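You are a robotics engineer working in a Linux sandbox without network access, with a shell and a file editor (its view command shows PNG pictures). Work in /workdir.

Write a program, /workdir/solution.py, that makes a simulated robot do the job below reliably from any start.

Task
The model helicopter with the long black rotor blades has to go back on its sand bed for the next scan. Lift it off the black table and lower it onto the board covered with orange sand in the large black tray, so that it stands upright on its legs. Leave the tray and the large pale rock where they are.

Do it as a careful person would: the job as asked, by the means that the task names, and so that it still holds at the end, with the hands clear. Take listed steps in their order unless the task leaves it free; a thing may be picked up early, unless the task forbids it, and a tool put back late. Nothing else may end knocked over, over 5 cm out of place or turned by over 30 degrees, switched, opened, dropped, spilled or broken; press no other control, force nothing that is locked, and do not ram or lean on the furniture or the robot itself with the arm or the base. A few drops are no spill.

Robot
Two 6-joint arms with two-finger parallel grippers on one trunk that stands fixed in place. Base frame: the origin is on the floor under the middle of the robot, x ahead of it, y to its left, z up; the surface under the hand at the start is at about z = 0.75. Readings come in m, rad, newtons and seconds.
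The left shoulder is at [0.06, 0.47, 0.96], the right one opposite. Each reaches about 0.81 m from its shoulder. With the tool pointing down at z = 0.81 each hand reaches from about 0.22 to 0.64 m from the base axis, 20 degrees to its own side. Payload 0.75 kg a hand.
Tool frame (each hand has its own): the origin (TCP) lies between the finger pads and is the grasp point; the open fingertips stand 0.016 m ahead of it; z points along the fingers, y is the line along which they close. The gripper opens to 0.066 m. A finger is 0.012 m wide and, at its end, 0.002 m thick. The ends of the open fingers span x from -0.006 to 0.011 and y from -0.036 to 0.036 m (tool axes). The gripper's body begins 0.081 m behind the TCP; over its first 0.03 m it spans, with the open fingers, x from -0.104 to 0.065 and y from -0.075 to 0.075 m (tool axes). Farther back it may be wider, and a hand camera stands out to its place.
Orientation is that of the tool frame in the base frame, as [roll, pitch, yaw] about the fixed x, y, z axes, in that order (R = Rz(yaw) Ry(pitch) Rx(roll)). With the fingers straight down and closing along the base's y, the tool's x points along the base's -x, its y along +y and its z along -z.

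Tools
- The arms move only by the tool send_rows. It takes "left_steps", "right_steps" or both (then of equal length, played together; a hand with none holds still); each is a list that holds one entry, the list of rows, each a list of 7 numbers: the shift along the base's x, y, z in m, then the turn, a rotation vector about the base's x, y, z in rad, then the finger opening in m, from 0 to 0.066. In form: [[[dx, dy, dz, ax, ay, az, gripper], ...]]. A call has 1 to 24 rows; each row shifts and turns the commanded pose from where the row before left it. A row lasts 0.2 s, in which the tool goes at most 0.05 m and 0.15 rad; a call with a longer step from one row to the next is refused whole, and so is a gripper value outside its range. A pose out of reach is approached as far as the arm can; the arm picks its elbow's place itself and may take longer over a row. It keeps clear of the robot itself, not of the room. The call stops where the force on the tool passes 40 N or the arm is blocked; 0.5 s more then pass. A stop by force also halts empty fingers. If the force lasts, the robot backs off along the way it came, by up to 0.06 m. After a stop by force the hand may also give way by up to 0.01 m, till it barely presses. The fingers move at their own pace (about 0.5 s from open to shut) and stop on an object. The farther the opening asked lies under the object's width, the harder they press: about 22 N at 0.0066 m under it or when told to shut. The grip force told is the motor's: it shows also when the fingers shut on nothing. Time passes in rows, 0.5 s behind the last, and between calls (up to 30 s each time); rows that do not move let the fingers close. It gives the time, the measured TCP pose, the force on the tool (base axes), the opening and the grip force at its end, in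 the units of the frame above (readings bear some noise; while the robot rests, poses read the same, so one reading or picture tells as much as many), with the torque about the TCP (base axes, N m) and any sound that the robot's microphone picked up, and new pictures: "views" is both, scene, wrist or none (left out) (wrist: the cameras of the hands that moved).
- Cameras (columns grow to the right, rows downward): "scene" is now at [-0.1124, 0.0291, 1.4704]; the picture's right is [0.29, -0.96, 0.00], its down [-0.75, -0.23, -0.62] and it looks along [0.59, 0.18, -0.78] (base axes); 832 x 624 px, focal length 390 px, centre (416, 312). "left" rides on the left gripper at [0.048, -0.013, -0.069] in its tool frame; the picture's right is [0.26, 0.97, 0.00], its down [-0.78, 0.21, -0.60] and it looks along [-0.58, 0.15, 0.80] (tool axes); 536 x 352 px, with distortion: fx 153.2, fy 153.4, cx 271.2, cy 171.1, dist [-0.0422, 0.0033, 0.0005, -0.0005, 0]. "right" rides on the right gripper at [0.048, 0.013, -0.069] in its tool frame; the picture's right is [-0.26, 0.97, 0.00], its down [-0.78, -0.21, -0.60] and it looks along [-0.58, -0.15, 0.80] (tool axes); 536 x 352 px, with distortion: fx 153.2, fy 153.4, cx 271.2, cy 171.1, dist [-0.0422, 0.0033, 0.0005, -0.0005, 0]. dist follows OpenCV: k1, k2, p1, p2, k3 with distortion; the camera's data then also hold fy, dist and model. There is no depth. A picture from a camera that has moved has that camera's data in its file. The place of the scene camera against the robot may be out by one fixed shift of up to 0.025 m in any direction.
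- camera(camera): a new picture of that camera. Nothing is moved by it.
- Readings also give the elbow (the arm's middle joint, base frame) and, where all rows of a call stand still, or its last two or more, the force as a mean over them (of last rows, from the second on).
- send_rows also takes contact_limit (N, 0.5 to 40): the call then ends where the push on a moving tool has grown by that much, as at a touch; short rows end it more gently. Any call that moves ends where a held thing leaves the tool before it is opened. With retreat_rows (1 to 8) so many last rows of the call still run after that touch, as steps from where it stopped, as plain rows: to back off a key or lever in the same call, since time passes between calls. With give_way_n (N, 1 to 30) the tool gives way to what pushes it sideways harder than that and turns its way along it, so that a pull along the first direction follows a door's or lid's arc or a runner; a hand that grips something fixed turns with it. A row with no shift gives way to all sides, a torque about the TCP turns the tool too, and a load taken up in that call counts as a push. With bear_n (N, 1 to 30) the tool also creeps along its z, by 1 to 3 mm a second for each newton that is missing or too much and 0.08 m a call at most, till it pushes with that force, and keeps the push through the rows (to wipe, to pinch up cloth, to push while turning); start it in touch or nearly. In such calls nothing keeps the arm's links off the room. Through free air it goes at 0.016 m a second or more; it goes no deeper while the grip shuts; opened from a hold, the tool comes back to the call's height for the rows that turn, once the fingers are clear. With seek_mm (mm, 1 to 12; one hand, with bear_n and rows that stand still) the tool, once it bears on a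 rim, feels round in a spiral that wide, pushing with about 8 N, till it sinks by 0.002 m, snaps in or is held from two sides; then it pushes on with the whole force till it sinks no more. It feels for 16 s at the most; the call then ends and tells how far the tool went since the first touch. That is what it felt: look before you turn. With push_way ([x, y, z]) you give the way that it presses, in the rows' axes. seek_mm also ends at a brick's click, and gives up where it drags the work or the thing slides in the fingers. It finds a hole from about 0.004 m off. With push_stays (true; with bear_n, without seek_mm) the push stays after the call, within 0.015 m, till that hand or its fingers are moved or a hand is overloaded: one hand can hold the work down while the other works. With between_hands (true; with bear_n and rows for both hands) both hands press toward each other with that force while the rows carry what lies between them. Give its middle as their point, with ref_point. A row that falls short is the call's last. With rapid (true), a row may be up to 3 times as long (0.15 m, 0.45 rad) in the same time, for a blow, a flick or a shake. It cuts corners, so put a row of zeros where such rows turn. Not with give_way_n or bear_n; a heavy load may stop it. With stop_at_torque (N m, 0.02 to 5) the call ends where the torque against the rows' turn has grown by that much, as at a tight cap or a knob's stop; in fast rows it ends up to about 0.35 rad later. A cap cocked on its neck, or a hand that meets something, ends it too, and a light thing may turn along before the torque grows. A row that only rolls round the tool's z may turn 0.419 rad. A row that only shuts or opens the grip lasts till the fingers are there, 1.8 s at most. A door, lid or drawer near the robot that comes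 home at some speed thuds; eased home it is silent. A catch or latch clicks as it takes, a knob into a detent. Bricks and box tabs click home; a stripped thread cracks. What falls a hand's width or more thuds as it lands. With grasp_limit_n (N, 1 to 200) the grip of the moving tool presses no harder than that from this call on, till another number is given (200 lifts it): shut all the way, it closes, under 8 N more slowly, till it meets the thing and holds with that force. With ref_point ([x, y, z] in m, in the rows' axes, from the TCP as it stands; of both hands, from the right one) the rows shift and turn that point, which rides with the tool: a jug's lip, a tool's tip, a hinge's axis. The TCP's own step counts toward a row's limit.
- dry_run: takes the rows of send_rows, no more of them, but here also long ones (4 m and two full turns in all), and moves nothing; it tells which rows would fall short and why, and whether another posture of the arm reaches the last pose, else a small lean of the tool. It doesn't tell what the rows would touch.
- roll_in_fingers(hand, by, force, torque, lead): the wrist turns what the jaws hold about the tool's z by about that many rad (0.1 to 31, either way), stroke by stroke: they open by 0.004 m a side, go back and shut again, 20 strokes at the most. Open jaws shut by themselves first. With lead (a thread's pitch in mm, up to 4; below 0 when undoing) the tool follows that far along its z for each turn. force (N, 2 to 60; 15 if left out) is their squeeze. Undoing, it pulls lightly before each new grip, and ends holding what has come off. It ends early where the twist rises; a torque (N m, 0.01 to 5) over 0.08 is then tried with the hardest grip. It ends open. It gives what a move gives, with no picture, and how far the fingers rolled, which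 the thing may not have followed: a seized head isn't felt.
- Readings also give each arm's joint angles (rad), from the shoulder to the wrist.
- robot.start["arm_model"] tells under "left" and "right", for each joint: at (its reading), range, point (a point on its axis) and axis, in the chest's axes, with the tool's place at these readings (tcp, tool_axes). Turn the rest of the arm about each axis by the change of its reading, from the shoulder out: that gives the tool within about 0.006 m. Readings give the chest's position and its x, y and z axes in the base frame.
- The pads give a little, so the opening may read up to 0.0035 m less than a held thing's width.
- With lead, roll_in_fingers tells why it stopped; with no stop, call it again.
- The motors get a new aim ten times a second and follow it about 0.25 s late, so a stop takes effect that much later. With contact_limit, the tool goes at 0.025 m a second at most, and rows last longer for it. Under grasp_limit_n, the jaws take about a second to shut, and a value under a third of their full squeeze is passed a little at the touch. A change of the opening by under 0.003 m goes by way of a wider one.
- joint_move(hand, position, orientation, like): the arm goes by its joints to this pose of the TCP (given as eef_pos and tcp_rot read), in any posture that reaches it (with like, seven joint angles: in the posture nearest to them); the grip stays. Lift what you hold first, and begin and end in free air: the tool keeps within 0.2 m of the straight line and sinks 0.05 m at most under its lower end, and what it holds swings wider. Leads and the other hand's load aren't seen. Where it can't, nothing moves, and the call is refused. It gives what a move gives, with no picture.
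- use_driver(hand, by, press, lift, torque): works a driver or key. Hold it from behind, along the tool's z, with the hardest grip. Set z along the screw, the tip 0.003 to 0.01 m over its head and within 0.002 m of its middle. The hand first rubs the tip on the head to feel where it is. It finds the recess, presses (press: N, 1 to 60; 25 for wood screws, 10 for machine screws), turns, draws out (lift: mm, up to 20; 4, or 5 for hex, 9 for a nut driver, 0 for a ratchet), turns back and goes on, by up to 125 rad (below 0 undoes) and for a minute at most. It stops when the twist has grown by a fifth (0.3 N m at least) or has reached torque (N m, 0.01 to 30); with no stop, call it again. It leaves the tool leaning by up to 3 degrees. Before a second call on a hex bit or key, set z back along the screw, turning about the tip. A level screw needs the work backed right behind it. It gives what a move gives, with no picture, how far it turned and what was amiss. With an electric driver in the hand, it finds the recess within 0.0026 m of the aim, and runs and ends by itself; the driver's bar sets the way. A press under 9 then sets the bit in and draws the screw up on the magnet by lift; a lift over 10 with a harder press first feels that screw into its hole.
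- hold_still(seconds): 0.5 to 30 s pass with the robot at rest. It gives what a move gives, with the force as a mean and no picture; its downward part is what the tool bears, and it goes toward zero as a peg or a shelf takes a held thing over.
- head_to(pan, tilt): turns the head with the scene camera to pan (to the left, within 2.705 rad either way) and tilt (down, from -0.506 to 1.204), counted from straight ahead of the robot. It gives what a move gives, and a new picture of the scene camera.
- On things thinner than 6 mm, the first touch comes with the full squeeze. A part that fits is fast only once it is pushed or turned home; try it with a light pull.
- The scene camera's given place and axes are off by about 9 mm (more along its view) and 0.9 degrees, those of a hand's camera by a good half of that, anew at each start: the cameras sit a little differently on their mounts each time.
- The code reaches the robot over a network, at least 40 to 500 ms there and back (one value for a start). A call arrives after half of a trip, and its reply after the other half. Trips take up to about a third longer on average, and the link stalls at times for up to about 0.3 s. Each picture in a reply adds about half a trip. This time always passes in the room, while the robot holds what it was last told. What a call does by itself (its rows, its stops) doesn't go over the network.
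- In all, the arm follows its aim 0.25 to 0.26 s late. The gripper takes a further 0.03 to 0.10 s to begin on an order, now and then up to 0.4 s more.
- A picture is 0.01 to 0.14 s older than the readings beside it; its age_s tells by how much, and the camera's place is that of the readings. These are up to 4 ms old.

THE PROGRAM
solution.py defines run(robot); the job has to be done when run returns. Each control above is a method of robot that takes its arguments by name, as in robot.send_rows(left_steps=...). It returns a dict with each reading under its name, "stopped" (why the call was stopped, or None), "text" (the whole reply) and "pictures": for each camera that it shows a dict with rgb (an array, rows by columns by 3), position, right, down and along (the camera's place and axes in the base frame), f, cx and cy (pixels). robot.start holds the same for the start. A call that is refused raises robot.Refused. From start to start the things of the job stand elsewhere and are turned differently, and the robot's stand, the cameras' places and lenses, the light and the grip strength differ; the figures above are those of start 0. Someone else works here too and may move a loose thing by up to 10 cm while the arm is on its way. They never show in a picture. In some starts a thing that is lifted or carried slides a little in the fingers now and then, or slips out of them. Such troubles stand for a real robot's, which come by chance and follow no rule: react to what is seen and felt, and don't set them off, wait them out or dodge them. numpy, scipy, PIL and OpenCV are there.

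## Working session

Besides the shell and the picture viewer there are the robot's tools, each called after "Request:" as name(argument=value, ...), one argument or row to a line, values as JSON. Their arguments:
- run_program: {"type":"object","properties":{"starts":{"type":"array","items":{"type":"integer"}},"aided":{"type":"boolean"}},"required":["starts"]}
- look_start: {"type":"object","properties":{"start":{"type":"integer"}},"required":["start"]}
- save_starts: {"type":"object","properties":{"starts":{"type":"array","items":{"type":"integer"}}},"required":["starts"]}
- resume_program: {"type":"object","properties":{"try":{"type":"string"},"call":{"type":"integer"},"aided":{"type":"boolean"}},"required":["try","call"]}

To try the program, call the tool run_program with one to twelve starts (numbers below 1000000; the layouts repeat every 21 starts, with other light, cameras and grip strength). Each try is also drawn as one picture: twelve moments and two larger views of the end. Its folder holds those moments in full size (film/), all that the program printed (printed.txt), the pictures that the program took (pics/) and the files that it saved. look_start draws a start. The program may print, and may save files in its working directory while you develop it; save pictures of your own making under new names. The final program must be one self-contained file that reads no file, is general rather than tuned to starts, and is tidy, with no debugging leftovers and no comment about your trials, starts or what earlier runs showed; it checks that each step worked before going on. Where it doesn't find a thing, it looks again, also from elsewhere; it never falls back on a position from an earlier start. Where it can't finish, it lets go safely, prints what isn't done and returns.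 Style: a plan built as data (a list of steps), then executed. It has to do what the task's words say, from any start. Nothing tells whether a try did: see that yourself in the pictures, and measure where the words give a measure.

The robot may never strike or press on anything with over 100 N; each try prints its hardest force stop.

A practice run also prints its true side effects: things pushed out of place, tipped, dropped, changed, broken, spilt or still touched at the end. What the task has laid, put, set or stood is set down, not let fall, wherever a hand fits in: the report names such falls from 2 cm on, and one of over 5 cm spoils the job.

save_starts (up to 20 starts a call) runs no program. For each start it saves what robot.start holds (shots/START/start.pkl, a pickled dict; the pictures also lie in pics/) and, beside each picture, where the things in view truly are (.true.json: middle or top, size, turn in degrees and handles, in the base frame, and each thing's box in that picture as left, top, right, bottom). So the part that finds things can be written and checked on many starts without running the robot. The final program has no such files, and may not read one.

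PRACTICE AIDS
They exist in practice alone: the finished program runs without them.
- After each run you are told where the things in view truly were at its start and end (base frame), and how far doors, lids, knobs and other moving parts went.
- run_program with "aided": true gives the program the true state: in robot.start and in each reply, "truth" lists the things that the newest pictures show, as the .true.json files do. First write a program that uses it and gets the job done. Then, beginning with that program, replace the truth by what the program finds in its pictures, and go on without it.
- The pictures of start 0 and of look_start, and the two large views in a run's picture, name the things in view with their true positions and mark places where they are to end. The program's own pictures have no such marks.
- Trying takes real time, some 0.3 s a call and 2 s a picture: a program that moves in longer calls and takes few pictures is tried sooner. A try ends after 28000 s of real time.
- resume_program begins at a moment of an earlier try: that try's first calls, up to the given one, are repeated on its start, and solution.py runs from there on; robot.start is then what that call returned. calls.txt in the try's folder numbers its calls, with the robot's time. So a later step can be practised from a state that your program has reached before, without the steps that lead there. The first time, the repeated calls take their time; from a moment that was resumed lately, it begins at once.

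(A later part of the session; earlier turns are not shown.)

```bash
cd /workdir && wc -l dev/main.py && cat dev/main.py | sed -n 1,420p
```

```text
761 dev/main.py
"""Put the model helicopter back on its sand bed.

The tiled panel on top of the helicopter tells its whole pose in any camera.
The left hand comes in level through a gap between the rotor blades, pinches
that panel next to the mast, carries the helicopter low over the tray, squares
its legs to the board and sets it down by touch.
"""
from collections import namedtuple
from itertools import product

import cv2
import numpy as np
from scipy import ndimage
from scipy.spatial.transform import Rotation

# The things (m, rad). The helicopter's frame lies on the ground amid its feet.
TABLE_Z = 0.75
SAND_Z = TABLE_Z + 0.023
SAND_SIZE = np.array([0.47, 0.344])
FEET = 0.263 / 2 * np.array([(1, 1, 0), (1, -1, 0), (-1, 1, 0), (-1, -1, 0)])
PANEL_CENTRE = np.array([0.0119, 0.0142, 0.2253])
MAST_LEAN = np.radians(8.0) * np.array([-0.766, 0.643, 0.0])
TILE = 0.022
TILE_ROWS = ("RODROG", "DRODGO", "ODGGDR", "ROGGOD", "DGODRO", "GDRODR")
TILE_RGB = {"R": (170, 96, 76), "D": (143, 89, 77), "O": (177, 113, 80), "G": (73, 72, 72)}
JOINT_RGB = (98, 80, 76)
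BLADE_GAPS = np.radians([10.0, 100.0, 190.0, 280.0])

# The hand's distances from the mast and heights over the panel; the feet's heights.
HOLD_RADIUS = 0.042
CLEAR_RADIUS = 0.112
LOOK_HEIGHT = 0.11
LOOK_SHIFTS = (0.015, 0.06, -0.03)
SAFE_HEIGHT = 0.15
ENTRY_HEIGHT = 0.002
OPENING = 0.038
RELEASE_OPENING = 0.03
CARRY_Z = TABLE_Z + 0.08
HOVER_Z = SAND_Z + 0.035

# The robot. Friction lets the shoulder and the elbow stand this far off their commands.
SLACK = np.array([0.0, 0.018, 0.0, 0.008, 0.0, 0.0, 0.0])
HEAD_POSES = ((0.2, 0.85), (0.55, 0.85), (-0.15, 0.85), (0.2, 1.1))
PARK = {"left": (0.30, 0.56, 1.20), "right": (0.28, -0.52, 1.15)}
FINGERS_DOWN = np.diag([-1.0, 1.0, -1.0])
ATTEMPTS = 10


class Setback(Exception):
    """A step's check failed."""


# ---------------------------------------------------------------- poses

def pose(position=(0, 0, 0), rotation=np.eye(3)):
    out = np.eye(4)
    out[:3, :3], out[:3, 3] = rotation, position
    return out


def turn(vector):
    return Rotation.from_rotvec(vector).as_matrix()


def turn_between(a, b):
    """The rotation vector that takes pose a's axes to pose b's."""
    return Rotation.from_matrix(b[:3, :3] @ a[:3, :3].T).as_rotvec()


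def raised(frame, by):
    return pose((0, 0, by)) @ frame


def between(a, b, share):
    return pose(a[:3, 3] + share * (b[:3, 3] - a[:3, 3]), turn(share * turn_between(a, b)) @ a[:3, :3])


def gap(a, b):
    """Distance and angle between two poses."""
    return np.linalg.norm(a[:3, 3] - b[:3, 3]), np.linalg.norm(turn_between(a, b))


def placed(points, frame):
    return points @ frame[:3, :3].T + frame[:3, 3]


def wrap(angle, period=2 * np.pi):
    return (angle + period / 2) % period - period / 2


PANEL_ON_FEET = pose(PANEL_CENTRE, turn(MAST_LEAN))
FEET_ON_PANEL = np.linalg.inv(PANEL_ON_FEET)


def standing_panel(x, y, z, yaw):
    """The panel of a helicopter that stands upright at this place."""
    return pose((x, y, z), turn((0, 0, yaw))) @ PANEL_ON_FEET


def yaw_of(panel):
    body = panel @ FEET_ON_PANEL
    return np.arctan2(body[1, 0] - body[0, 1], body[0, 0] + body[1, 1])


def tilt_of(panel):
    return np.arccos(min((panel @ FEET_ON_PANEL)[2, 2], 1.0))


def feet_of(panel):
    return placed(FEET, panel @ FEET_ON_PANEL)


def aloft(panel, z=CARRY_Z):
    """The panel's pose with the lowest foot at this height."""
    return raised(panel, z - feet_of(panel)[:, 2].min())


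def hand_at(panel, azimuth, radius, height=0.0):
    """The tool pointing at the mast, with one finger over the panel's plane and one under it."""
    c, s = np.cos(azimuth), np.sin(azimuth)
    return panel @ pose((radius * c, radius * s, height), [(s, 0, -c), (-c, 0, -s), (0, 1, 0)])


# ---------------------------------------------------------------- seeing

class View:
    """A picture with its camera; lift corrects the camera's height."""

    def __init__(self, picture, lift=0.0):
        self.rgb = np.asarray(picture["rgb"], np.float32)
        self.position = np.array(picture["position"], float) + (0, 0, lift)
        self.axes = np.array([picture["right"], picture["down"], picture["along"]], float).T
        self.focal = np.array([picture["f"], picture.get("fy", picture["f"])], float)
        self.centre = np.array([picture["cx"], picture["cy"]], float) - 0.5
        self.dist = np.array(picture.get("dist", np.zeros(5)), float)

    def project(self, points):
        local = (points - self.position) @ self.axes
        x, y = np.moveaxis(np.clip(local[..., :2] / np.maximum(local[..., 2:], 1e-3), -2.8, 2.8), -1, 0)
        k1, k2, p1, p2, k3 = self.dist
        r = x * x + y * y
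        radial = 1 + r * (k1 + r * (k2 + r * k3))
        bent = np.stack([x * radial + 2 * p1 * x * y + p2 * (r + 2 * x * x),
                         y * radial + 2 * p2 * x * y + p1 * (r + 2 * y * y)], -1)
        return bent * self.focal + self.centre

    def shows(self, points):
        pixels = self.project(points)
        return ((pixels > 3) & (pixels < np.array(self.rgb.shape[1::-1]) - 4)).all(-1)

    def sample(self, points, image=None):
        """The colours seen at points of the room (black outside the picture)."""
        pixels = self.project(points).astype(np.float32)
        grid = pixels if pixels.ndim == 3 else pixels[None]
        colours = cv2.remap(self.rgb if image is None else image, grid, None, cv2.INTER_LINEAR)
        return colours if pixels.ndim == 3 else colours[0]

    def drift(self, panel, other):
        """How far two poses of the panel lie apart across the line of sight."""
        pixels = self.project(placed(TILE_MIDDLES, panel)) - self.project(placed(TILE_MIDDLES, other))
        return np.linalg.norm(pixels / self.focal, axis=1).mean() * (panel[:3, 3] - self.position) @ self.axes[:, 2]


def level_grid(centre, reach, step):
    line = np.arange(-reach, reach + step / 2, step)
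    x, y = np.meshgrid(line, line, indexing="ij")
    return np.stack([x, y, 0 * x], -1) + centre


def redness(colours):
    return colours[..., 0] - colours[..., 2]


def panel_model():
    """The tiles' middles and colours, and a fine picture of the panel with each point's place."""
    colours = np.array([[TILE_RGB[tile] for tile in row] for row in TILE_ROWS], np.float32)
    u, v = np.meshgrid(np.arange(6) - 2.5, 2.5 - np.arange(6))
    middles = np.stack([u, v, 0 * u], -1) * TILE
    middles[2:4, 2:4] *= 1.3  # beside the hub
    fine = (np.arange(160) - 79.5) / 24
    u, v = np.meshgrid(fine, -fine)
    texture = colours[np.clip(3 - v, 0, 5).astype(int), np.clip(3 + u, 0, 5).astype(int)]
    outmost = np.maximum(abs(u), abs(v))
    texture[(abs(wrap(u, 1)) < 0.04) | (abs(wrap(v, 1)) < 0.04) | (outmost > 3)] = JOINT_RGB
    used = (outmost < 3.05) & (np.hypot(u, v) > 0.75) & (np.arange(160 * 160).reshape(160, 160) % 7 == 0)
    return middles.reshape(-1, 3), colours.reshape(-1, 3), texture, used, np.c_[u[used], v[used], 0 * u[used]] * TILE


TILE_MIDDLES, TILE_COLOURS, TEXTURE, TEXTURE_USED, TEXTURE_POINTS = panel_model()


def likeness(seen, model, floor):
    """Correlation along the last axis; contrast under the floor counts little."""
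    seen, model = seen - seen.mean(-1, keepdims=True), model - model.mean()
    return seen @ model / (np.linalg.norm(model) + 1e-6) / (np.linalg.norm(seen, axis=-1) + floor)


def panel_guesses(view, centres, rotations, count):
    """The most panel-like of the poses given by grids of centres and a list of rotations."""
    image = cv2.GaussianBlur(view.rgb, (0, 0), 1.0)
    found = []
    for grid in centres:
        colours = view.sample(grid, image)
        reddish = (redness(colours) > 0.1 * colours.sum(-1) + 3) & (colours[..., 0] > colours[..., 1])
        width = int(5 * TILE / np.linalg.norm(grid[1, 0] - grid[0, 0]))
        places = grid[ndimage.uniform_filter(reddish.astype(float), width) > 0.3][:30000]
        for rotation in rotations if len(places) else ():
            tiles = view.sample(places[:, None] + TILE_MIDDLES @ rotation.T, image)
            shown = tiles.any(-1, keepdims=True)
            tiles = np.where(shown, tiles, tiles.sum(1, keepdims=True) / (shown.sum(1, keepdims=True) + 1e-6))
            score = (likeness(redness(tiles), redness(TILE_COLOURS), 20)
                     + likeness(tiles[..., 1], TILE_COLOURS[:, 1], 20))
            found.append((score.max(), pose(places[score.argmax()], rotation)))
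    return [guess for _, guess in sorted(found, key=lambda item: -item[0])[:count]]


def fit_panel(view, panel):
    """Refine a panel's pose by matching its pattern to the picture, from coarse to fine."""
    centre, rotation = panel[:3, 3].copy(), panel[:3, :3].copy()
    tile_px = TILE * view.focal[0] / np.linalg.norm(centre - view.position)
    nudges, weight = 0.0005 * np.eye(3)[:, None], np.ones((len(TEXTURE_POINTS), 1))
    for blur, stride in ((0.25, 1.5), (0.14, 1.3), (0.07, 0.9)):
        model = cv2.GaussianBlur(TEXTURE, (0, 0), 24 * np.hypot(blur, 0.9 / tile_px))[TEXTURE_USED]
        image = cv2.GaussianBlur(view.rgb, (0, 0), max(0.8 * blur * tile_px, 0.5))
        shading = np.c_[model[:, :2], np.ones(len(model)), TEXTURE_POINTS[:, :2]]
        for _ in range(15):
            arms = TEXTURE_POINTS @ rotation.T
            seen, shown = view.sample(centre + arms, image), view.shows(centre + arms)
            if shown.mean() < 0.25:
                return pose(centre, rotation)
            weight = weight * shown[:, None]
            by_shift = view.sample(centre + arms + nudges, image) - view.sample(centre + arms - nudges, image)
            slope = np.r_[by_shift, 15 * np.cross(arms.T[..., None], by_shift, axis=0)] * weight
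            basis = np.linalg.qr(shading * weight)[0]
            slope = (slope - basis @ (basis.T @ slope)).reshape(6, -1)
            miss = seen - shading @ np.linalg.lstsq(shading * weight, seen * weight, rcond=None)[0]
            step = -np.linalg.solve(slope @ slope.T + np.eye(6), slope @ (miss * weight).ravel())
            step = np.clip(stride * step, -6, 6)
            centre, rotation = centre + 0.001 * step[:3], turn(0.015 * step[3:]) @ rotation
            size = np.linalg.norm(miss, axis=1, keepdims=True)
            weight = 1 / np.sqrt(1 + (size / (2 * np.median(size[shown]) + 2)) ** 4)
    return pose(centre, rotation)


def panel_quality(view, panel):
    """How well the tiles in sight agree with the pattern: 0 for no panel, up to 1."""
    spots = np.array([(u, v, 0) for u in (-1, 0, 1) for v in (-1, 0, 1)]) * 0.2 * TILE
    tiles = view.sample(placed(TILE_MIDDLES[:, None] + spots, panel))
    coloured = redness(TILE_COLOURS) > 30
    level = np.percentile(redness(tiles)[coloured], 75)
    in_sight = coloured & (redness(tiles).min(1) > 0.45 * level)
    tiles = tiles.mean(1)
    if level < 20 or in_sight.sum() < 14 or (redness(tiles)[~coloured] > 0.5 * level).any():
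        return 0.0
    return min(likeness(tiles[in_sight, k], TILE_COLOURS[in_sight, k], 1) for k in (0, 1))


def best_panel(view, guesses):
    """The best of the refined guesses, or None if none is a panel."""
    best, highest = None, 0.45
    for guess in guesses:
        panel = fit_panel(view, guess)
        quality = panel_quality(view, panel)
        if quality > highest:
            best, highest = panel, quality
        if highest > 0.85:
            break
    return best


def search_panel(view, z=TABLE_Z + PANEL_CENTRE[2]):
    """The panel of an upright helicopter anywhere at about this height, or None."""
    centres = [level_grid((0.55, 0.15, z + lift), 0.6, 0.007) for lift in (-0.015, 0.025)]
    rotations = [standing_panel(0, 0, 0, yaw)[:3, :3] for yaw in np.radians(np.arange(0, 360, 7.5))]
    return best_panel(view, panel_guesses(view, centres, rotations, 8))


def panel_near(view, expected):
    """The panel, sought first about where it is expected, or None."""
    centres = [level_grid(expected[:3, 3] + (0, 0, lift), 0.09, 0.005) for lift in (-0.025, 0, 0.025)]
    rotations = [turn((0, 0, yaw)) @ expected[:3, :3] for yaw in np.radians([-14, -7, 0, 7, 14])]
    panel = best_panel(view, panel_guesses(view, centres, rotations, 5))
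    return search_panel(view, expected[2, 3]) if panel is None else panel


Bed = namedtuple("Bed", "centre yaw")


def find_sand(view):
    """The middle of the sand and the direction of its long side, or None."""
    grid = level_grid((0.6, 0.0, SAND_Z), 0.6, 0.003)
    hue, saturation, value = cv2.split(cv2.cvtColor(view.sample(grid) / 255, cv2.COLOR_RGB2HSV))
    sand = ndimage.binary_opening((hue > 23) & (hue < 46) & (saturation > 0.48) & (value > 0.4), iterations=3)
    labels, count = ndimage.label(ndimage.binary_dilation(sand, iterations=12))
    if not count:
        return None
    points = grid[sand & (labels == 1 + np.bincount(labels[sand], minlength=count + 1)[1:].argmax())]
    centre, size, angle = cv2.minAreaRect((1000 * points[:, :2]).astype(np.float32))
    excess = np.sort(size)[::-1] / 1000 - SAND_SIZE
    if not (-0.05 < excess[0] < 0.06 and -0.02 < excess[1] < 0.045):
        return None
    return Bed(np.array(centre) / 1000, wrap(np.radians(angle + 90 * (size[0] < size[1])), np.pi))


def margin_on(bed, panel):
    """How far inside the sand's edge the outermost foot is."""
    feet = (feet_of(panel) - (*bed.centre, 0)) @ turn((0, 0, bed.yaw))
    return (SAND_SIZE / 2 - abs(feet[:, :2])).min()


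# ---------------------------------------------------------------- reaching

class Arm:
    """The left arm in closed form: its last three axes meet in the wrist."""

    def __init__(self, start):
        model = start["arm_model"]["left"]
        points = np.array(model["point"])
        upper, fore = points[3] - points[1], points[5] - points[3]
        self.shoulder = np.array(start["chest position"]) + points[1] @ np.array(start["chest axes"])
        self.upper, self.fore = np.linalg.norm(upper), np.linalg.norm(fore)
        self.hand = np.linalg.norm(model["tcp"] - points[5])
        self.kink = model["at"][3] - np.arccos(upper @ fore / self.upper / self.fore)
        self.limits = np.array(model["range"])

    def wrist(self, tool):
        return tool[:3, 3] - self.hand * tool[:3, 2] - self.shoulder

    def tool(self, joints):
        upper = turn((0, 0, -joints[0])) @ turn((0, joints[1] + self.kink, 0))
        fore = upper @ turn((0, joints[3] - self.kink, 0))
        hand = fore @ Rotation.from_euler("ZYZ", joints[4:] * (-1, 1, -1)).as_matrix()
        return pose(self.shoulder + self.upper * upper[:, 2] + self.fore * fore[:, 2] + self.hand * hand[:, 2], hand)

    def joints(self, tool, bend):
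        """The seven angles with the wrist bent this way (+1 or -1), or None out of reach."""
        wrist = self.wrist(tool)
        cosine = (wrist @ wrist - self.upper ** 2 - self.fore ** 2) / (2 * self.upper * self.fore)
        if abs(cosine) >= 1:
            return None
        elbow, heading = np.arccos(cosine), np.arctan2(wrist[1], wrist[0])
        lean = (np.arctan2(np.hypot(*wrist[:2]), wrist[2])
                - np.arctan2(self.fore * np.sin(elbow), self.upper + self.fore * cosine))
        rest = (turn((0, 0, heading)) @ turn((0, lean + elbow, 0))).T @ tool[:3, :3]
        roll = np.arctan2(bend * rest[1, 2], bend * rest[0, 2])
        spin = np.arctan2(bend * rest[2, 1], -bend * rest[2, 0])
        pitch = bend * np.arccos(np.clip(rest[2, 2], -1, 1))
        return np.array([-heading, lean - self.kink, 0.0, elbow + self.kink, -roll, pitch, -spin])

    def strain(self, path, bend):
        """How near a path of tool poses comes to the arm's limits; infinite where it can't be followed."""
        worst, last = 0.0, None
        for tool in path:
            joints = self.joints(tool, bend)
            if joints is None or (last is not None and abs(joints - last).max() > 1.2):
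                return np.inf
            wrist = self.wrist(tool)
            room = np.r_[np.delete(np.minimum(joints - self.limits[:, 0], self.limits[:, 1] - joints), 2) / 0.3,
                         (abs(joints[5]) - 0.1) / 0.3,
                         (np.hypot(*wrist[:2]) - 0.13) / 0.1,
                         (self.upper + self.fore - 0.015 - np.linalg.norm(wrist)) / 0.028].min()
            if room <= 0.1:
                return np.inf
            worst, last = max(worst, 2 / min(room, 1.0) - 2), joints
        return worst


def choose_spot(arm, bed, yaw, grip, bend):
    """The cost and the panel's pose of the best place on the sand, near its middle and squared to it.

    The grip is the tool's pose in the panel's frame.
    """
    square = yaw + wrap(bed.yaw - yaw, np.pi / 2)
    options = [((along / 0.02) ** 2 + across / 0.02 + (skew / 4) ** 2, along, across, skew)
               for along, across, skew in product((0, -0.015, -0.03, -0.045, -0.06), (0, 0.01), (0, 3, -3, 6, -6))]
    best, lowest = None, np.inf
    for price, along, across, skew in sorted(options):
        if price >= lowest:
            break
        spot = standing_panel(*(*bed.centre, SAND_Z) + turn((0, 0, bed.yaw)) @ (along, across, 0),
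                              square + np.radians(skew))
        path = [aloft(spot) @ grip, spot @ grip, spot @ grip @ pose((0, 0, HOLD_RADIUS - CLEAR_RADIUS))]
        cost = price + arm.strain(path, bend)
        if cost < lowest and margin_on(bed, spot) > 0.02:
            best, lowest = spot, cost
    return lowest, best


Hold = namedtuple("Hold", "entry azimuth bend swing")


def choose_hold(arm, panel, bed, tried):
    """The way to take the panel that suits the arm best from there to the sand, or None."""
    def way_down(entry):
        return [hand_at(panel, entry, CLEAR_RADIUS, height) for height in (SAFE_HEIGHT, LOOK_HEIGHT, 0.05, 0.0)]

    yaw, best, lowest = yaw_of(panel), None, np.inf
    for middle, bend in product(BLADE_GAPS, (-1, 1)):
        entry_cost, entry = min((abs(aside) / 0.17 + arm.strain(way_down(middle + aside), bend), middle + aside)
                                for aside in np.radians([-10, -5, 0, 5, 10]))
        entry_cost += sum(hold.bend == bend and abs(hold.entry - middle) < 0.5 for hold in tried)
        for azimuth, swing in product(middle + np.radians(np.arange(-15, 21, 5)),
                                      np.radians([0, -90, 90]) + wrap(bed.yaw - yaw, np.pi / 2)):
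            cost = entry_cost + abs(azimuth - middle) / 0.17 + abs(swing)
            if cost >= lowest:
                continue
            grip = hand_at(np.eye(4), azimuth, HOLD_RADIUS)
            spot_cost, spot = choose_spot(arm, bed, yaw + swing, grip, bend)
            if cost + spot_cost >= lowest:
                continue
            route = [panel] + [between(aloft(panel), aloft(spot), share) for share in np.linspace(0, 1, 10)]
            cost += spot_cost + arm.strain(way_down(entry)[-1:] + [on_way @ grip for on_way in route], bend)
            if cost < lowest:
                best, lowest = Hold(entry, azimuth, bend, swing), cost
    return best


# ---------------------------------------------------------------- the job

class Job:
```

```bash
cd /workdir && sed -n 421,1100p dev/main.py; cat dev/trace.py
```

```text
    """The robot, what is known so far, and the steps."""

    def __init__(self, robot):
        self.robot, self.now, self.arm = robot, robot.start, Arm(robot.start)
        self.opening = {"left": OPENING, "right": OPENING}
        self.lead = 0 * SLACK  # of the left arm's commands over its joints
        self.eye_lift = None  # what the scene camera's given height is off by
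        self.bed = None
        self.resting = None  # the standing panel, as the scene camera has it
        self.target = None  # the same, as the hand's camera has it
        self.askew = np.eye(4)  # the hand as read, in the frame of the true hand
        self.hold, self.tried = None, []
        self.final_yaw = None
        self.grip = None  # the tool in the frame of the panel that it holds
        self.engaged = False  # the fingers are about the panel
        self.set_down = False  # it was let go standing on the sand

    # Moving

    def tool(self, hand="left"):
        return pose(self.now[hand + "_eef_pos"], Rotation.from_euler("xyz", self.now[hand + "_tcp_rot"]).as_matrix())

    def bend(self):
        return np.copysign(1, self.now["left_joint angles"][5])

    def send(self, steps, hand="left"):
        """Play shifts and turns, cut into rows of a length that the robot takes."""
        rows = []
        for step in map(np.array, steps):
            parts = int(max(np.linalg.norm(step[:3]) / 0.045, np.linalg.norm(step[3:]) / 0.14)) + 1
            rows += [[*map(float, step / parts), self.opening[hand]]] * parts
        for first in range(0, len(rows), 24):
            self.now = self.robot.send_rows(**{hand + "_steps": [rows[first:first + 24]]})
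            if self.now["stopped"]:
                self.lead = SLACK.copy()
                raise Setback(f"the {hand} hand {self.now['stopped']}")

    def commands(self, path):
        """The commands that take the left tool along a path, taking up the slack of a joint that turns back."""
        joints = [self.arm.joints(tool, self.bend()) for tool in path]
        if any(angles is None for angles in joints):
            raise Setback("the way is out of reach")
        out = []
        for before, after in zip(joints[:1] + joints, joints):
            self.lead = np.clip(self.lead + 6 * (after - before), -SLACK, SLACK)
            out.append(self.arm.tool(after + self.lead))
        return out

    def move(self, goal, hand="left", speed=0.12, pivot=np.eye(4)):
        """Go to a tool pose in legs that ease in and out; the pivot (in the tool's frame) goes straight."""
        distance, angle = gap(self.tool(hand) @ pivot, goal @ pivot)
        rows = 5 * max(distance / speed, angle / (3 * speed))
        legs = int(rows / 18) + 1
        shares = (1 - np.cos(np.linspace(0, np.pi, int(rows / legs) + 3))) / 2
        for left in range(legs, 0, -1):
            path = [between(self.tool(hand) @ pivot, goal @ pivot, share / left) @ np.linalg.inv(pivot)
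                    for share in shares]
            path = self.commands(path) if hand == "left" else path
            self.send([np.r_[b[:3, 3] - a[:3, 3], turn_between(a, b)] for a, b in zip(path, path[1:])], hand)

    def reach(self, goal, speed):
        """Move, then make up for what the soft joints fell short."""
        for _ in range(3):
            self.move(goal, speed=speed)
            distance, angle = gap(self.tool(), goal)
            if distance < 0.005 and angle < 0.03:
                return
        if distance > 0.015 or angle > 0.08:
            raise Setback("the hand does not get to its place")

    def change_posture(self, goal, bend):
        self.now = self.robot.joint_move(hand="left", position=goal[:3, 3].tolist(),
                                         orientation=Rotation.from_matrix(goal[:3, :3]).as_euler("xyz").tolist(),
                                         like=self.arm.joints(goal, bend).tolist())
        self.lead = 0 * SLACK
        if self.now["stopped"]:
            raise Setback(f"the left arm {self.now['stopped']}")

    def set_fingers(self, opening):
        self.opening["left"] = opening
        self.send(np.zeros((4, 6)))

    def beside(self, azimuth, radius, height=ENTRY_HEIGHT):
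        return hand_at(self.target, azimuth, radius, height) @ self.askew

    def holding(self):
        return self.grip is not None and 0.001 < self.now["left_grip_width"] < 0.012

    def held_panel(self):
        if not self.holding():
            raise Setback("the helicopter is not in the hand")
        return self.tool() @ np.linalg.inv(self.grip)

    def carry_to(self, panel, speed):
        self.move(panel @ self.grip, speed=speed, pivot=np.linalg.inv(self.grip))

    # Looking

    def scene(self):
        return View(self.robot.camera(camera="scene")["pictures"]["scene"], self.eye_lift or 0.0)

    def look_round(self, find, what):
        """Look from one head pose after another until find() gives something."""
        found = find(self.scene())
        for pan, tilt in HEAD_POSES[1:] + HEAD_POSES[:1]:
            if found is None:
                self.now = self.robot.head_to(pan=pan, tilt=tilt)
                found = find(View(self.now["pictures"]["scene"], self.eye_lift or 0.0))
        if found is None:
            raise Setback(f"{what} is not to be seen")
        return found

    def sight(self, expected):
        return self.look_round(lambda view: panel_near(view, expected), "the helicopter")

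    def lookout(self, shift):
        return self.beside(self.hold.entry, CLEAR_RADIUS, LOOK_HEIGHT) @ pose((shift, 0, 0))

    def look_down(self):
        """The panel as the hand's camera sees it, from one place beside it after another."""
        for shift in LOOK_SHIFTS:
            self.move(self.lookout(shift), speed=0.08)
            seen = panel_near(View(self.robot.camera(camera="left")["pictures"]["left"]), self.target)
            if seen is not None:
                return seen
        raise Setback("the helicopter is not under the hand")

    def check_unmoved(self):
        view = self.scene()
        seen = panel_near(view, self.resting)
        if seen is not None and view.drift(seen, self.resting) > 0.01:
            raise Setback("the helicopter has moved")

    def follow_slide(self, seen):
        """Take note of how the panel lies in the hand now."""
        if seen is not None:
            if gap(seen, self.held_panel())[0] > 0.09 or self.held_panel()[2, 3] - seen[2, 3] > 0.04:
                raise Setback("the helicopter has not come along with the hand")
            self.grip = np.linalg.inv(seen) @ self.tool()
        return self.held_panel()

    def best_spot(self):
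        spot = choose_spot(self.arm, self.bed, self.final_yaw, self.grip, self.bend())[1]
        if spot is None:
            raise Setback("the sand is out of reach with this grip")
        return spot

    def check_footing(self, panel):
        height = feet_of(panel)[:, 2].mean() - SAND_Z
        if margin_on(self.bed, panel) < 0.003 or tilt_of(panel) > 0.08 or abs(height) > 0.017:
            raise Setback("it does not stand with all four feet on the sand")

    # Steps

    def clear_view(self):
        self.opening["left"] = OPENING
        for hand in ("right", "left"):
            park = pose(PARK[hand], FINGERS_DOWN)
            if self.tool(hand)[2, 3] < 1.08:
                self.move(raised(self.tool(hand), 1.1 - self.tool(hand)[2, 3]), hand, speed=0.08)
            if gap(self.tool(hand), park)[1] < 0.5:
                self.move(park, hand)
            else:
                self.change_posture(park, 1)
        self.now = self.robot.head_to(pan=HEAD_POSES[0][0], tilt=HEAD_POSES[0][1])

    def find_helicopter(self):
        """It stands on the table at first, which tells the camera's true height."""
        self.resting = self.look_round(search_panel, "the helicopter")
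        if self.eye_lift is None:
            self.eye_lift = TABLE_Z + PANEL_CENTRE[2] - self.resting[2, 3]
            self.resting = raised(self.resting, self.eye_lift)

    def find_bed(self):
        self.bed = self.look_round(find_sand, "the sand bed")

    def choose_side(self):
        self.hold = choose_hold(self.arm, self.resting, self.bed, self.tried)
        if self.hold is None:
            raise Setback("no side of the helicopter is in reach")
        self.tried.append(self.hold)
        self.final_yaw = yaw_of(self.resting) + self.hold.swing

    def measure(self):
        """The hand's camera tells where the panel is; the scene camera tells how it is turned."""
        self.target, self.askew = self.resting, np.eye(4)
        self.change_posture(self.beside(self.hold.entry, CLEAR_RADIUS, SAFE_HEIGHT), self.hold.bend)
        for _ in range(4):
            seen = self.look_down()
            if gap(seen, self.resting)[0] > 0.1 or gap(seen, self.resting)[1] > 0.2:
                raise Setback("the helicopter has moved")
            true_hand = pose(self.tool()[:3, 3], turn(turn_between(seen, self.resting)) @ self.tool()[:3, :3])
            self.askew = np.linalg.inv(true_hand) @ self.tool()
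            self.target = true_hand @ np.linalg.inv(self.tool()) @ seen
            distance, angle = gap(self.tool(), self.lookout(LOOK_SHIFTS[0]))
            if distance < 0.012 and angle < 0.05:
                break
        self.check_unmoved()

    def sink(self):
        self.engaged = True
        self.reach(self.beside(self.hold.entry, CLEAR_RADIUS), 0.06)
        self.check_unmoved()

    def pinch(self):
        self.reach(self.beside(self.hold.azimuth, HOLD_RADIUS), 0.04)
        self.check_unmoved()
        self.set_fingers(0.0)
        self.grip = np.linalg.inv(self.resting) @ self.tool()
        self.held_panel()

    def lift(self):
        self.reach(aloft(self.held_panel()) @ self.grip, 0.04)
        self.follow_slide(panel_near(self.scene(), self.held_panel()))

    def carry(self):
        for left in (3, 2, 1):
            self.carry_to(aloft(between(self.held_panel(), self.best_spot(), 1 / left)), 0.06)
            self.follow_slide(panel_near(self.scene(), self.held_panel()))

    def aim(self):
        """Level the helicopter and square it to the sand, seeing both with the same camera."""
        bed = find_sand(self.scene())
        if bed is not None and np.linalg.norm(bed.centre - self.bed.centre) > 0.035:
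            self.bed = bed
        for _ in range(5):
            self.carry_to(aloft(self.best_spot(), HOVER_Z), 0.03)
            panel = self.follow_slide(self.sight(self.held_panel()))
            distance, angle = gap(panel, aloft(self.best_spot(), HOVER_Z))
            if distance < 0.009 and angle < 0.035:
                return
        if margin_on(self.bed, panel) < 0.012 or tilt_of(panel) > 0.07:
            raise Setback("the helicopter does not line up with the sand")

    def go_back(self):
        """Unless it hangs over the sand, bring the helicopter over the place that it came from."""
        if self.holding() and margin_on(self.bed, self.held_panel()) < 0:
            self.carry_to(aloft(self.held_panel()), 0.04)
            self.carry_to(aloft(self.resting), 0.06)

    def lower(self):
        """Sink in small steps till the soft arm no longer follows, then take the excess back."""
        behind, limit = 0.0, 0.04
        for _ in range(25 if self.holding() else 0):
            before = self.tool()
            self.move(raised(before, -0.006), speed=0.02)
            sunk = before[2, 3] - self.tool()[2, 3]
            behind, limit = (0.0, 0.016) if sunk > 0.0045 else (behind + 0.006 - sunk, limit)
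            if behind > limit:
                self.send([(0, 0, min(behind, 0.025) - 0.008, 0, 0, 0)])
                return
        if self.holding():
            raise Setback("the feet meet no ground")

    def check_landing(self):
        panel = self.sight(self.held_panel())
        self.check_footing(panel)
        self.resting, self.set_down = panel, True

    def release(self):
        self.grip = None
        self.set_fingers(RELEASE_OPENING)
        if self.now["left_grip_width"] < RELEASE_OPENING - 0.005:
            raise Setback("the fingers do not open")

    def withdraw(self):
        """Back off the panel, rise out of the blades, and draw the arm in."""
        if self.engaged:
            start = self.tool()
            for back in (0.02, 0.05, 0.085):
                self.move(start @ pose((0, ENTRY_HEIGHT, -back)), speed=0.03)
            self.engaged = False
        self.move(raised(self.tool(), max(1.11 - self.tool()[2, 3], 0.0)), speed=0.06)
        wrist = self.arm.wrist(self.tool())[:2]
        inward = wrist * min(0.42 / np.linalg.norm(wrist) - 1, 0.0)
        self.move(pose((*inward, max(1.18 - self.tool()[2, 3], 0.0))) @ self.tool(), speed=0.08)

    def inspect(self):
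        self.set_down = False
        panel = self.sight(self.resting)
        self.find_bed()
        self.check_footing(panel)
        print(f"Done: it stands with its feet {1000 * margin_on(self.bed, panel):.0f} mm inside the sand's edge,"
              f" leaning by {np.degrees(tilt_of(panel)):.1f} degrees.")


TAKE = [
    ("move the hands out of the view", Job.clear_view),
    ("find the helicopter", Job.find_helicopter),
    ("find the sand bed", Job.find_bed),
    ("choose the side to take it from", Job.choose_side),
    ("measure its panel against the hand", Job.measure),
    ("sink between the blades", Job.sink),
    ("pinch the panel", Job.pinch),
]
PLACE = [
    ("lift it", Job.lift),
    ("carry it over the tray", Job.carry),
    ("square it to the sand", Job.aim),
    ("lower it onto the sand", Job.lower),
    ("check where its feet are", Job.check_landing),
]
FINISH = [
    ("let go", Job.release),
    ("draw the hand clear", Job.withdraw),
    ("park the hands", Job.clear_view),
    ("check that it stands on the sand", Job.inspect),
]
LEAVE = [
    ("bring it over level ground", Job.go_back),
    ("set it down", Job.lower),
    ("let go", Job.release),
    ("draw the hand clear", Job.withdraw),
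]


def execute(job, plan):
    """Do the steps in their order; tell whether all of them worked."""
    for name, step in plan:
        try:
            step(job)
        except (Setback, job.robot.Refused) as reason:
            print(f"Could not {name}: {reason}")
            return False
    return True


def run(robot):
    job, plan = Job(robot), TAKE + PLACE + FINISH
    for _ in range(ATTEMPTS):
        if execute(job, plan):
            return
        if job.set_down:
            plan = FINISH
        elif job.holding() and plan != PLACE + FINISH:
            plan = PLACE + FINISH
        else:
            plan = LEAVE + TAKE + PLACE + FINISH
    for step in LEAVE:
        execute(job, [step])
    print("Not done: the helicopter is not known to stand upright on the sand.")


# ---- practice-only tracing
import pickle as _pk
_run = run
class _Spy:
    def __init__(s, r): s._r = r; s.log = []; s.start = r.start; s.Refused = r.Refused
    def __getattr__(s, n):
        f = getattr(s._r, n)
        def g(**kw):
            import sys
            fr = sys._getframe(1); names = []
            while fr and fr.f_code.co_name not in ('run', 'execute'): names.append(fr.f_code.co_name); fr = fr.f_back
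            rep = f(**kw); s.log.append((n, names[::-1], kw, dict(rep))); return rep
        return g
def run(robot):
    spy = _Spy(robot)
    try: _run(spy)
    finally:
        for e in spy.log:
            e[3]['pictures'] = {c: {**p, 'rgb': cv2.imencode('.png', np.asarray(p['rgb']))[1]} for c, p in e[3].get('pictures', {}).items()}
        _pk.dump(({k: v for k, v in robot.start.items() if k != 'pictures'}, spy.log), open('log.pkl', 'wb'))
```

```bash
cd /workdir && ls runs runs/008* | head -60; python dev/rep.py 008; cat dev/show.py
```

```text
runs:
002_start2
003_start2
004_start2
005_start2
005_start7
006_start0
006_start2
007_start0
007_start13
007_start4
007_start5
007_start7
007_start8
008_start10
008_start11
008_start12
008_start14
008_start15
008_start19
008_start6
008_start9

runs/008_start10:
calls.txt
film
film.png
log.pkl
pics
printed.txt
solution.py

runs/008_start11:
calls.txt
film
film.png
log.pkl
pics
printed.txt
solution.py

runs/008_start12:
calls.txt
film
film.png
log.pkl
pics
printed.txt
solution.py

runs/008_start14:
calls.txt
film
film.png
log.pkl
pics
printed.txt
solution.py

runs/008_start15:
008_start10 F 27 carry d 0.557 close dz -3 w 0.0029 low [5, 6, 5, 6, 4, 2, 2, 2, 1, 0] out y [8, 6, 108] aims 1 pinch tilt 0 carry foot 0.82
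008_start11 F 25 withdraw d 0.554 close dz 0 w 0.0026 low [4, 5, 6, 5, 2, 1, 1, 1, 1] out y [1, 2, 107] aims 1 pinch tilt 0 carry foot 0.818
008_start12 F 26 carry d 0.543 close dz -2 w 0.0027 low [6, 7, 4, 7, 3, 2, 3, 1, 1, 1] out y [5, 5, 104] aims 1 pinch tilt 0 carry foot 0.824
008_start14 F 27 withdraw d 0.557 close dz -1 w 0.0029 low [7, 6, 3, 2, 1, 2, 1] out y [8, 5, 129] aims 1 pinch tilt 0 carry foot 0.814
008_start15 F 27 carry d 0.552 close dz -1 w 0.0023 low [7, 6, 7, 5, 3, 1, 2, 1, 1] out y [10, 10, 134] aims 1 pinch tilt 0 carry foot 0.827
008_start19 F 32 aim d 0.584 close dz 0 w 0.0025 low [6, 3, 7, 5, 7, 6, 6, 5, 3, 1, 2, 1, 1, -32, 2, 1, 1, 3, 3, -4, 5, 5, 8, 5, 5, 2, 3, 1, 1, 0] out y [4, 4, 136] aims 6 pinch tilt 0 carry foot 0.819
008_start6 F 26 withdraw d 0.562 close dz 0 w 0.0026 low [6, 8, 6, 5, 1, 1, 2, 1, 2] out y [7, 7, 108] aims 1 pinch tilt 0 carry foot 0.82
008_start9 F 29 carry d 0.567 close dz 2 w 0.0025 low [8, 6, 5, 6, 2, 3, 1, 1, 0] out y [7, 7, 140] aims 1 pinch tilt 0 carry foot 0.826
import sys,pickle,numpy as np
from scipy.spatial.transform import Rotation as Rot
np.set_printoptions(precision=3,suppress=True,linewidth=200)
st,log=pickle.load(open(sys.argv[1]+'/log.pkl','rb'))
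a=int(sys.argv[2]) if len(sys.argv)>2 else 0; b=int(sys.argv[3]) if len(sys.argv)>3 else 999
for i,(n,names,kw,r) in enumerate(log,1):
    if not a<=i<=b: continue
    T={t['name']:t for t in r.get('truth',[])}
    h=T.get('model helicopter'); u=T.get('upper rotor'); l=T.get('lower rotor')
    tr='' if not h or not r.get('pictures') else f"H{h['centre']} y{h['yaw']:.0f} t{h['tilt']} f{h['foot_top_z'][0]} r{u and u['now']},{l and l['now']}"
    if 'left_eef_pos' not in r:
        if tr: print(i,names[0],'cam',kw.get('camera'),tr)
        continue
    if 'right_steps' in kw: continue
    nr=len(kw['left_steps'][0]) if 'left_steps' in kw else n
    print(i,names[0],nr,r['time_s'],r['stopped'] or '',r['left_eef_pos'],'F',r['left_ft_force'],'w',r['left_grip_width'],r['left_grip_force'],np.round(np.delete(r['left_joint angles'],2),2).tolist() if '-q' in sys.argv else '',tr,*[f'{k}={v}' for k,v in r.items() if 'sound' in k])
```

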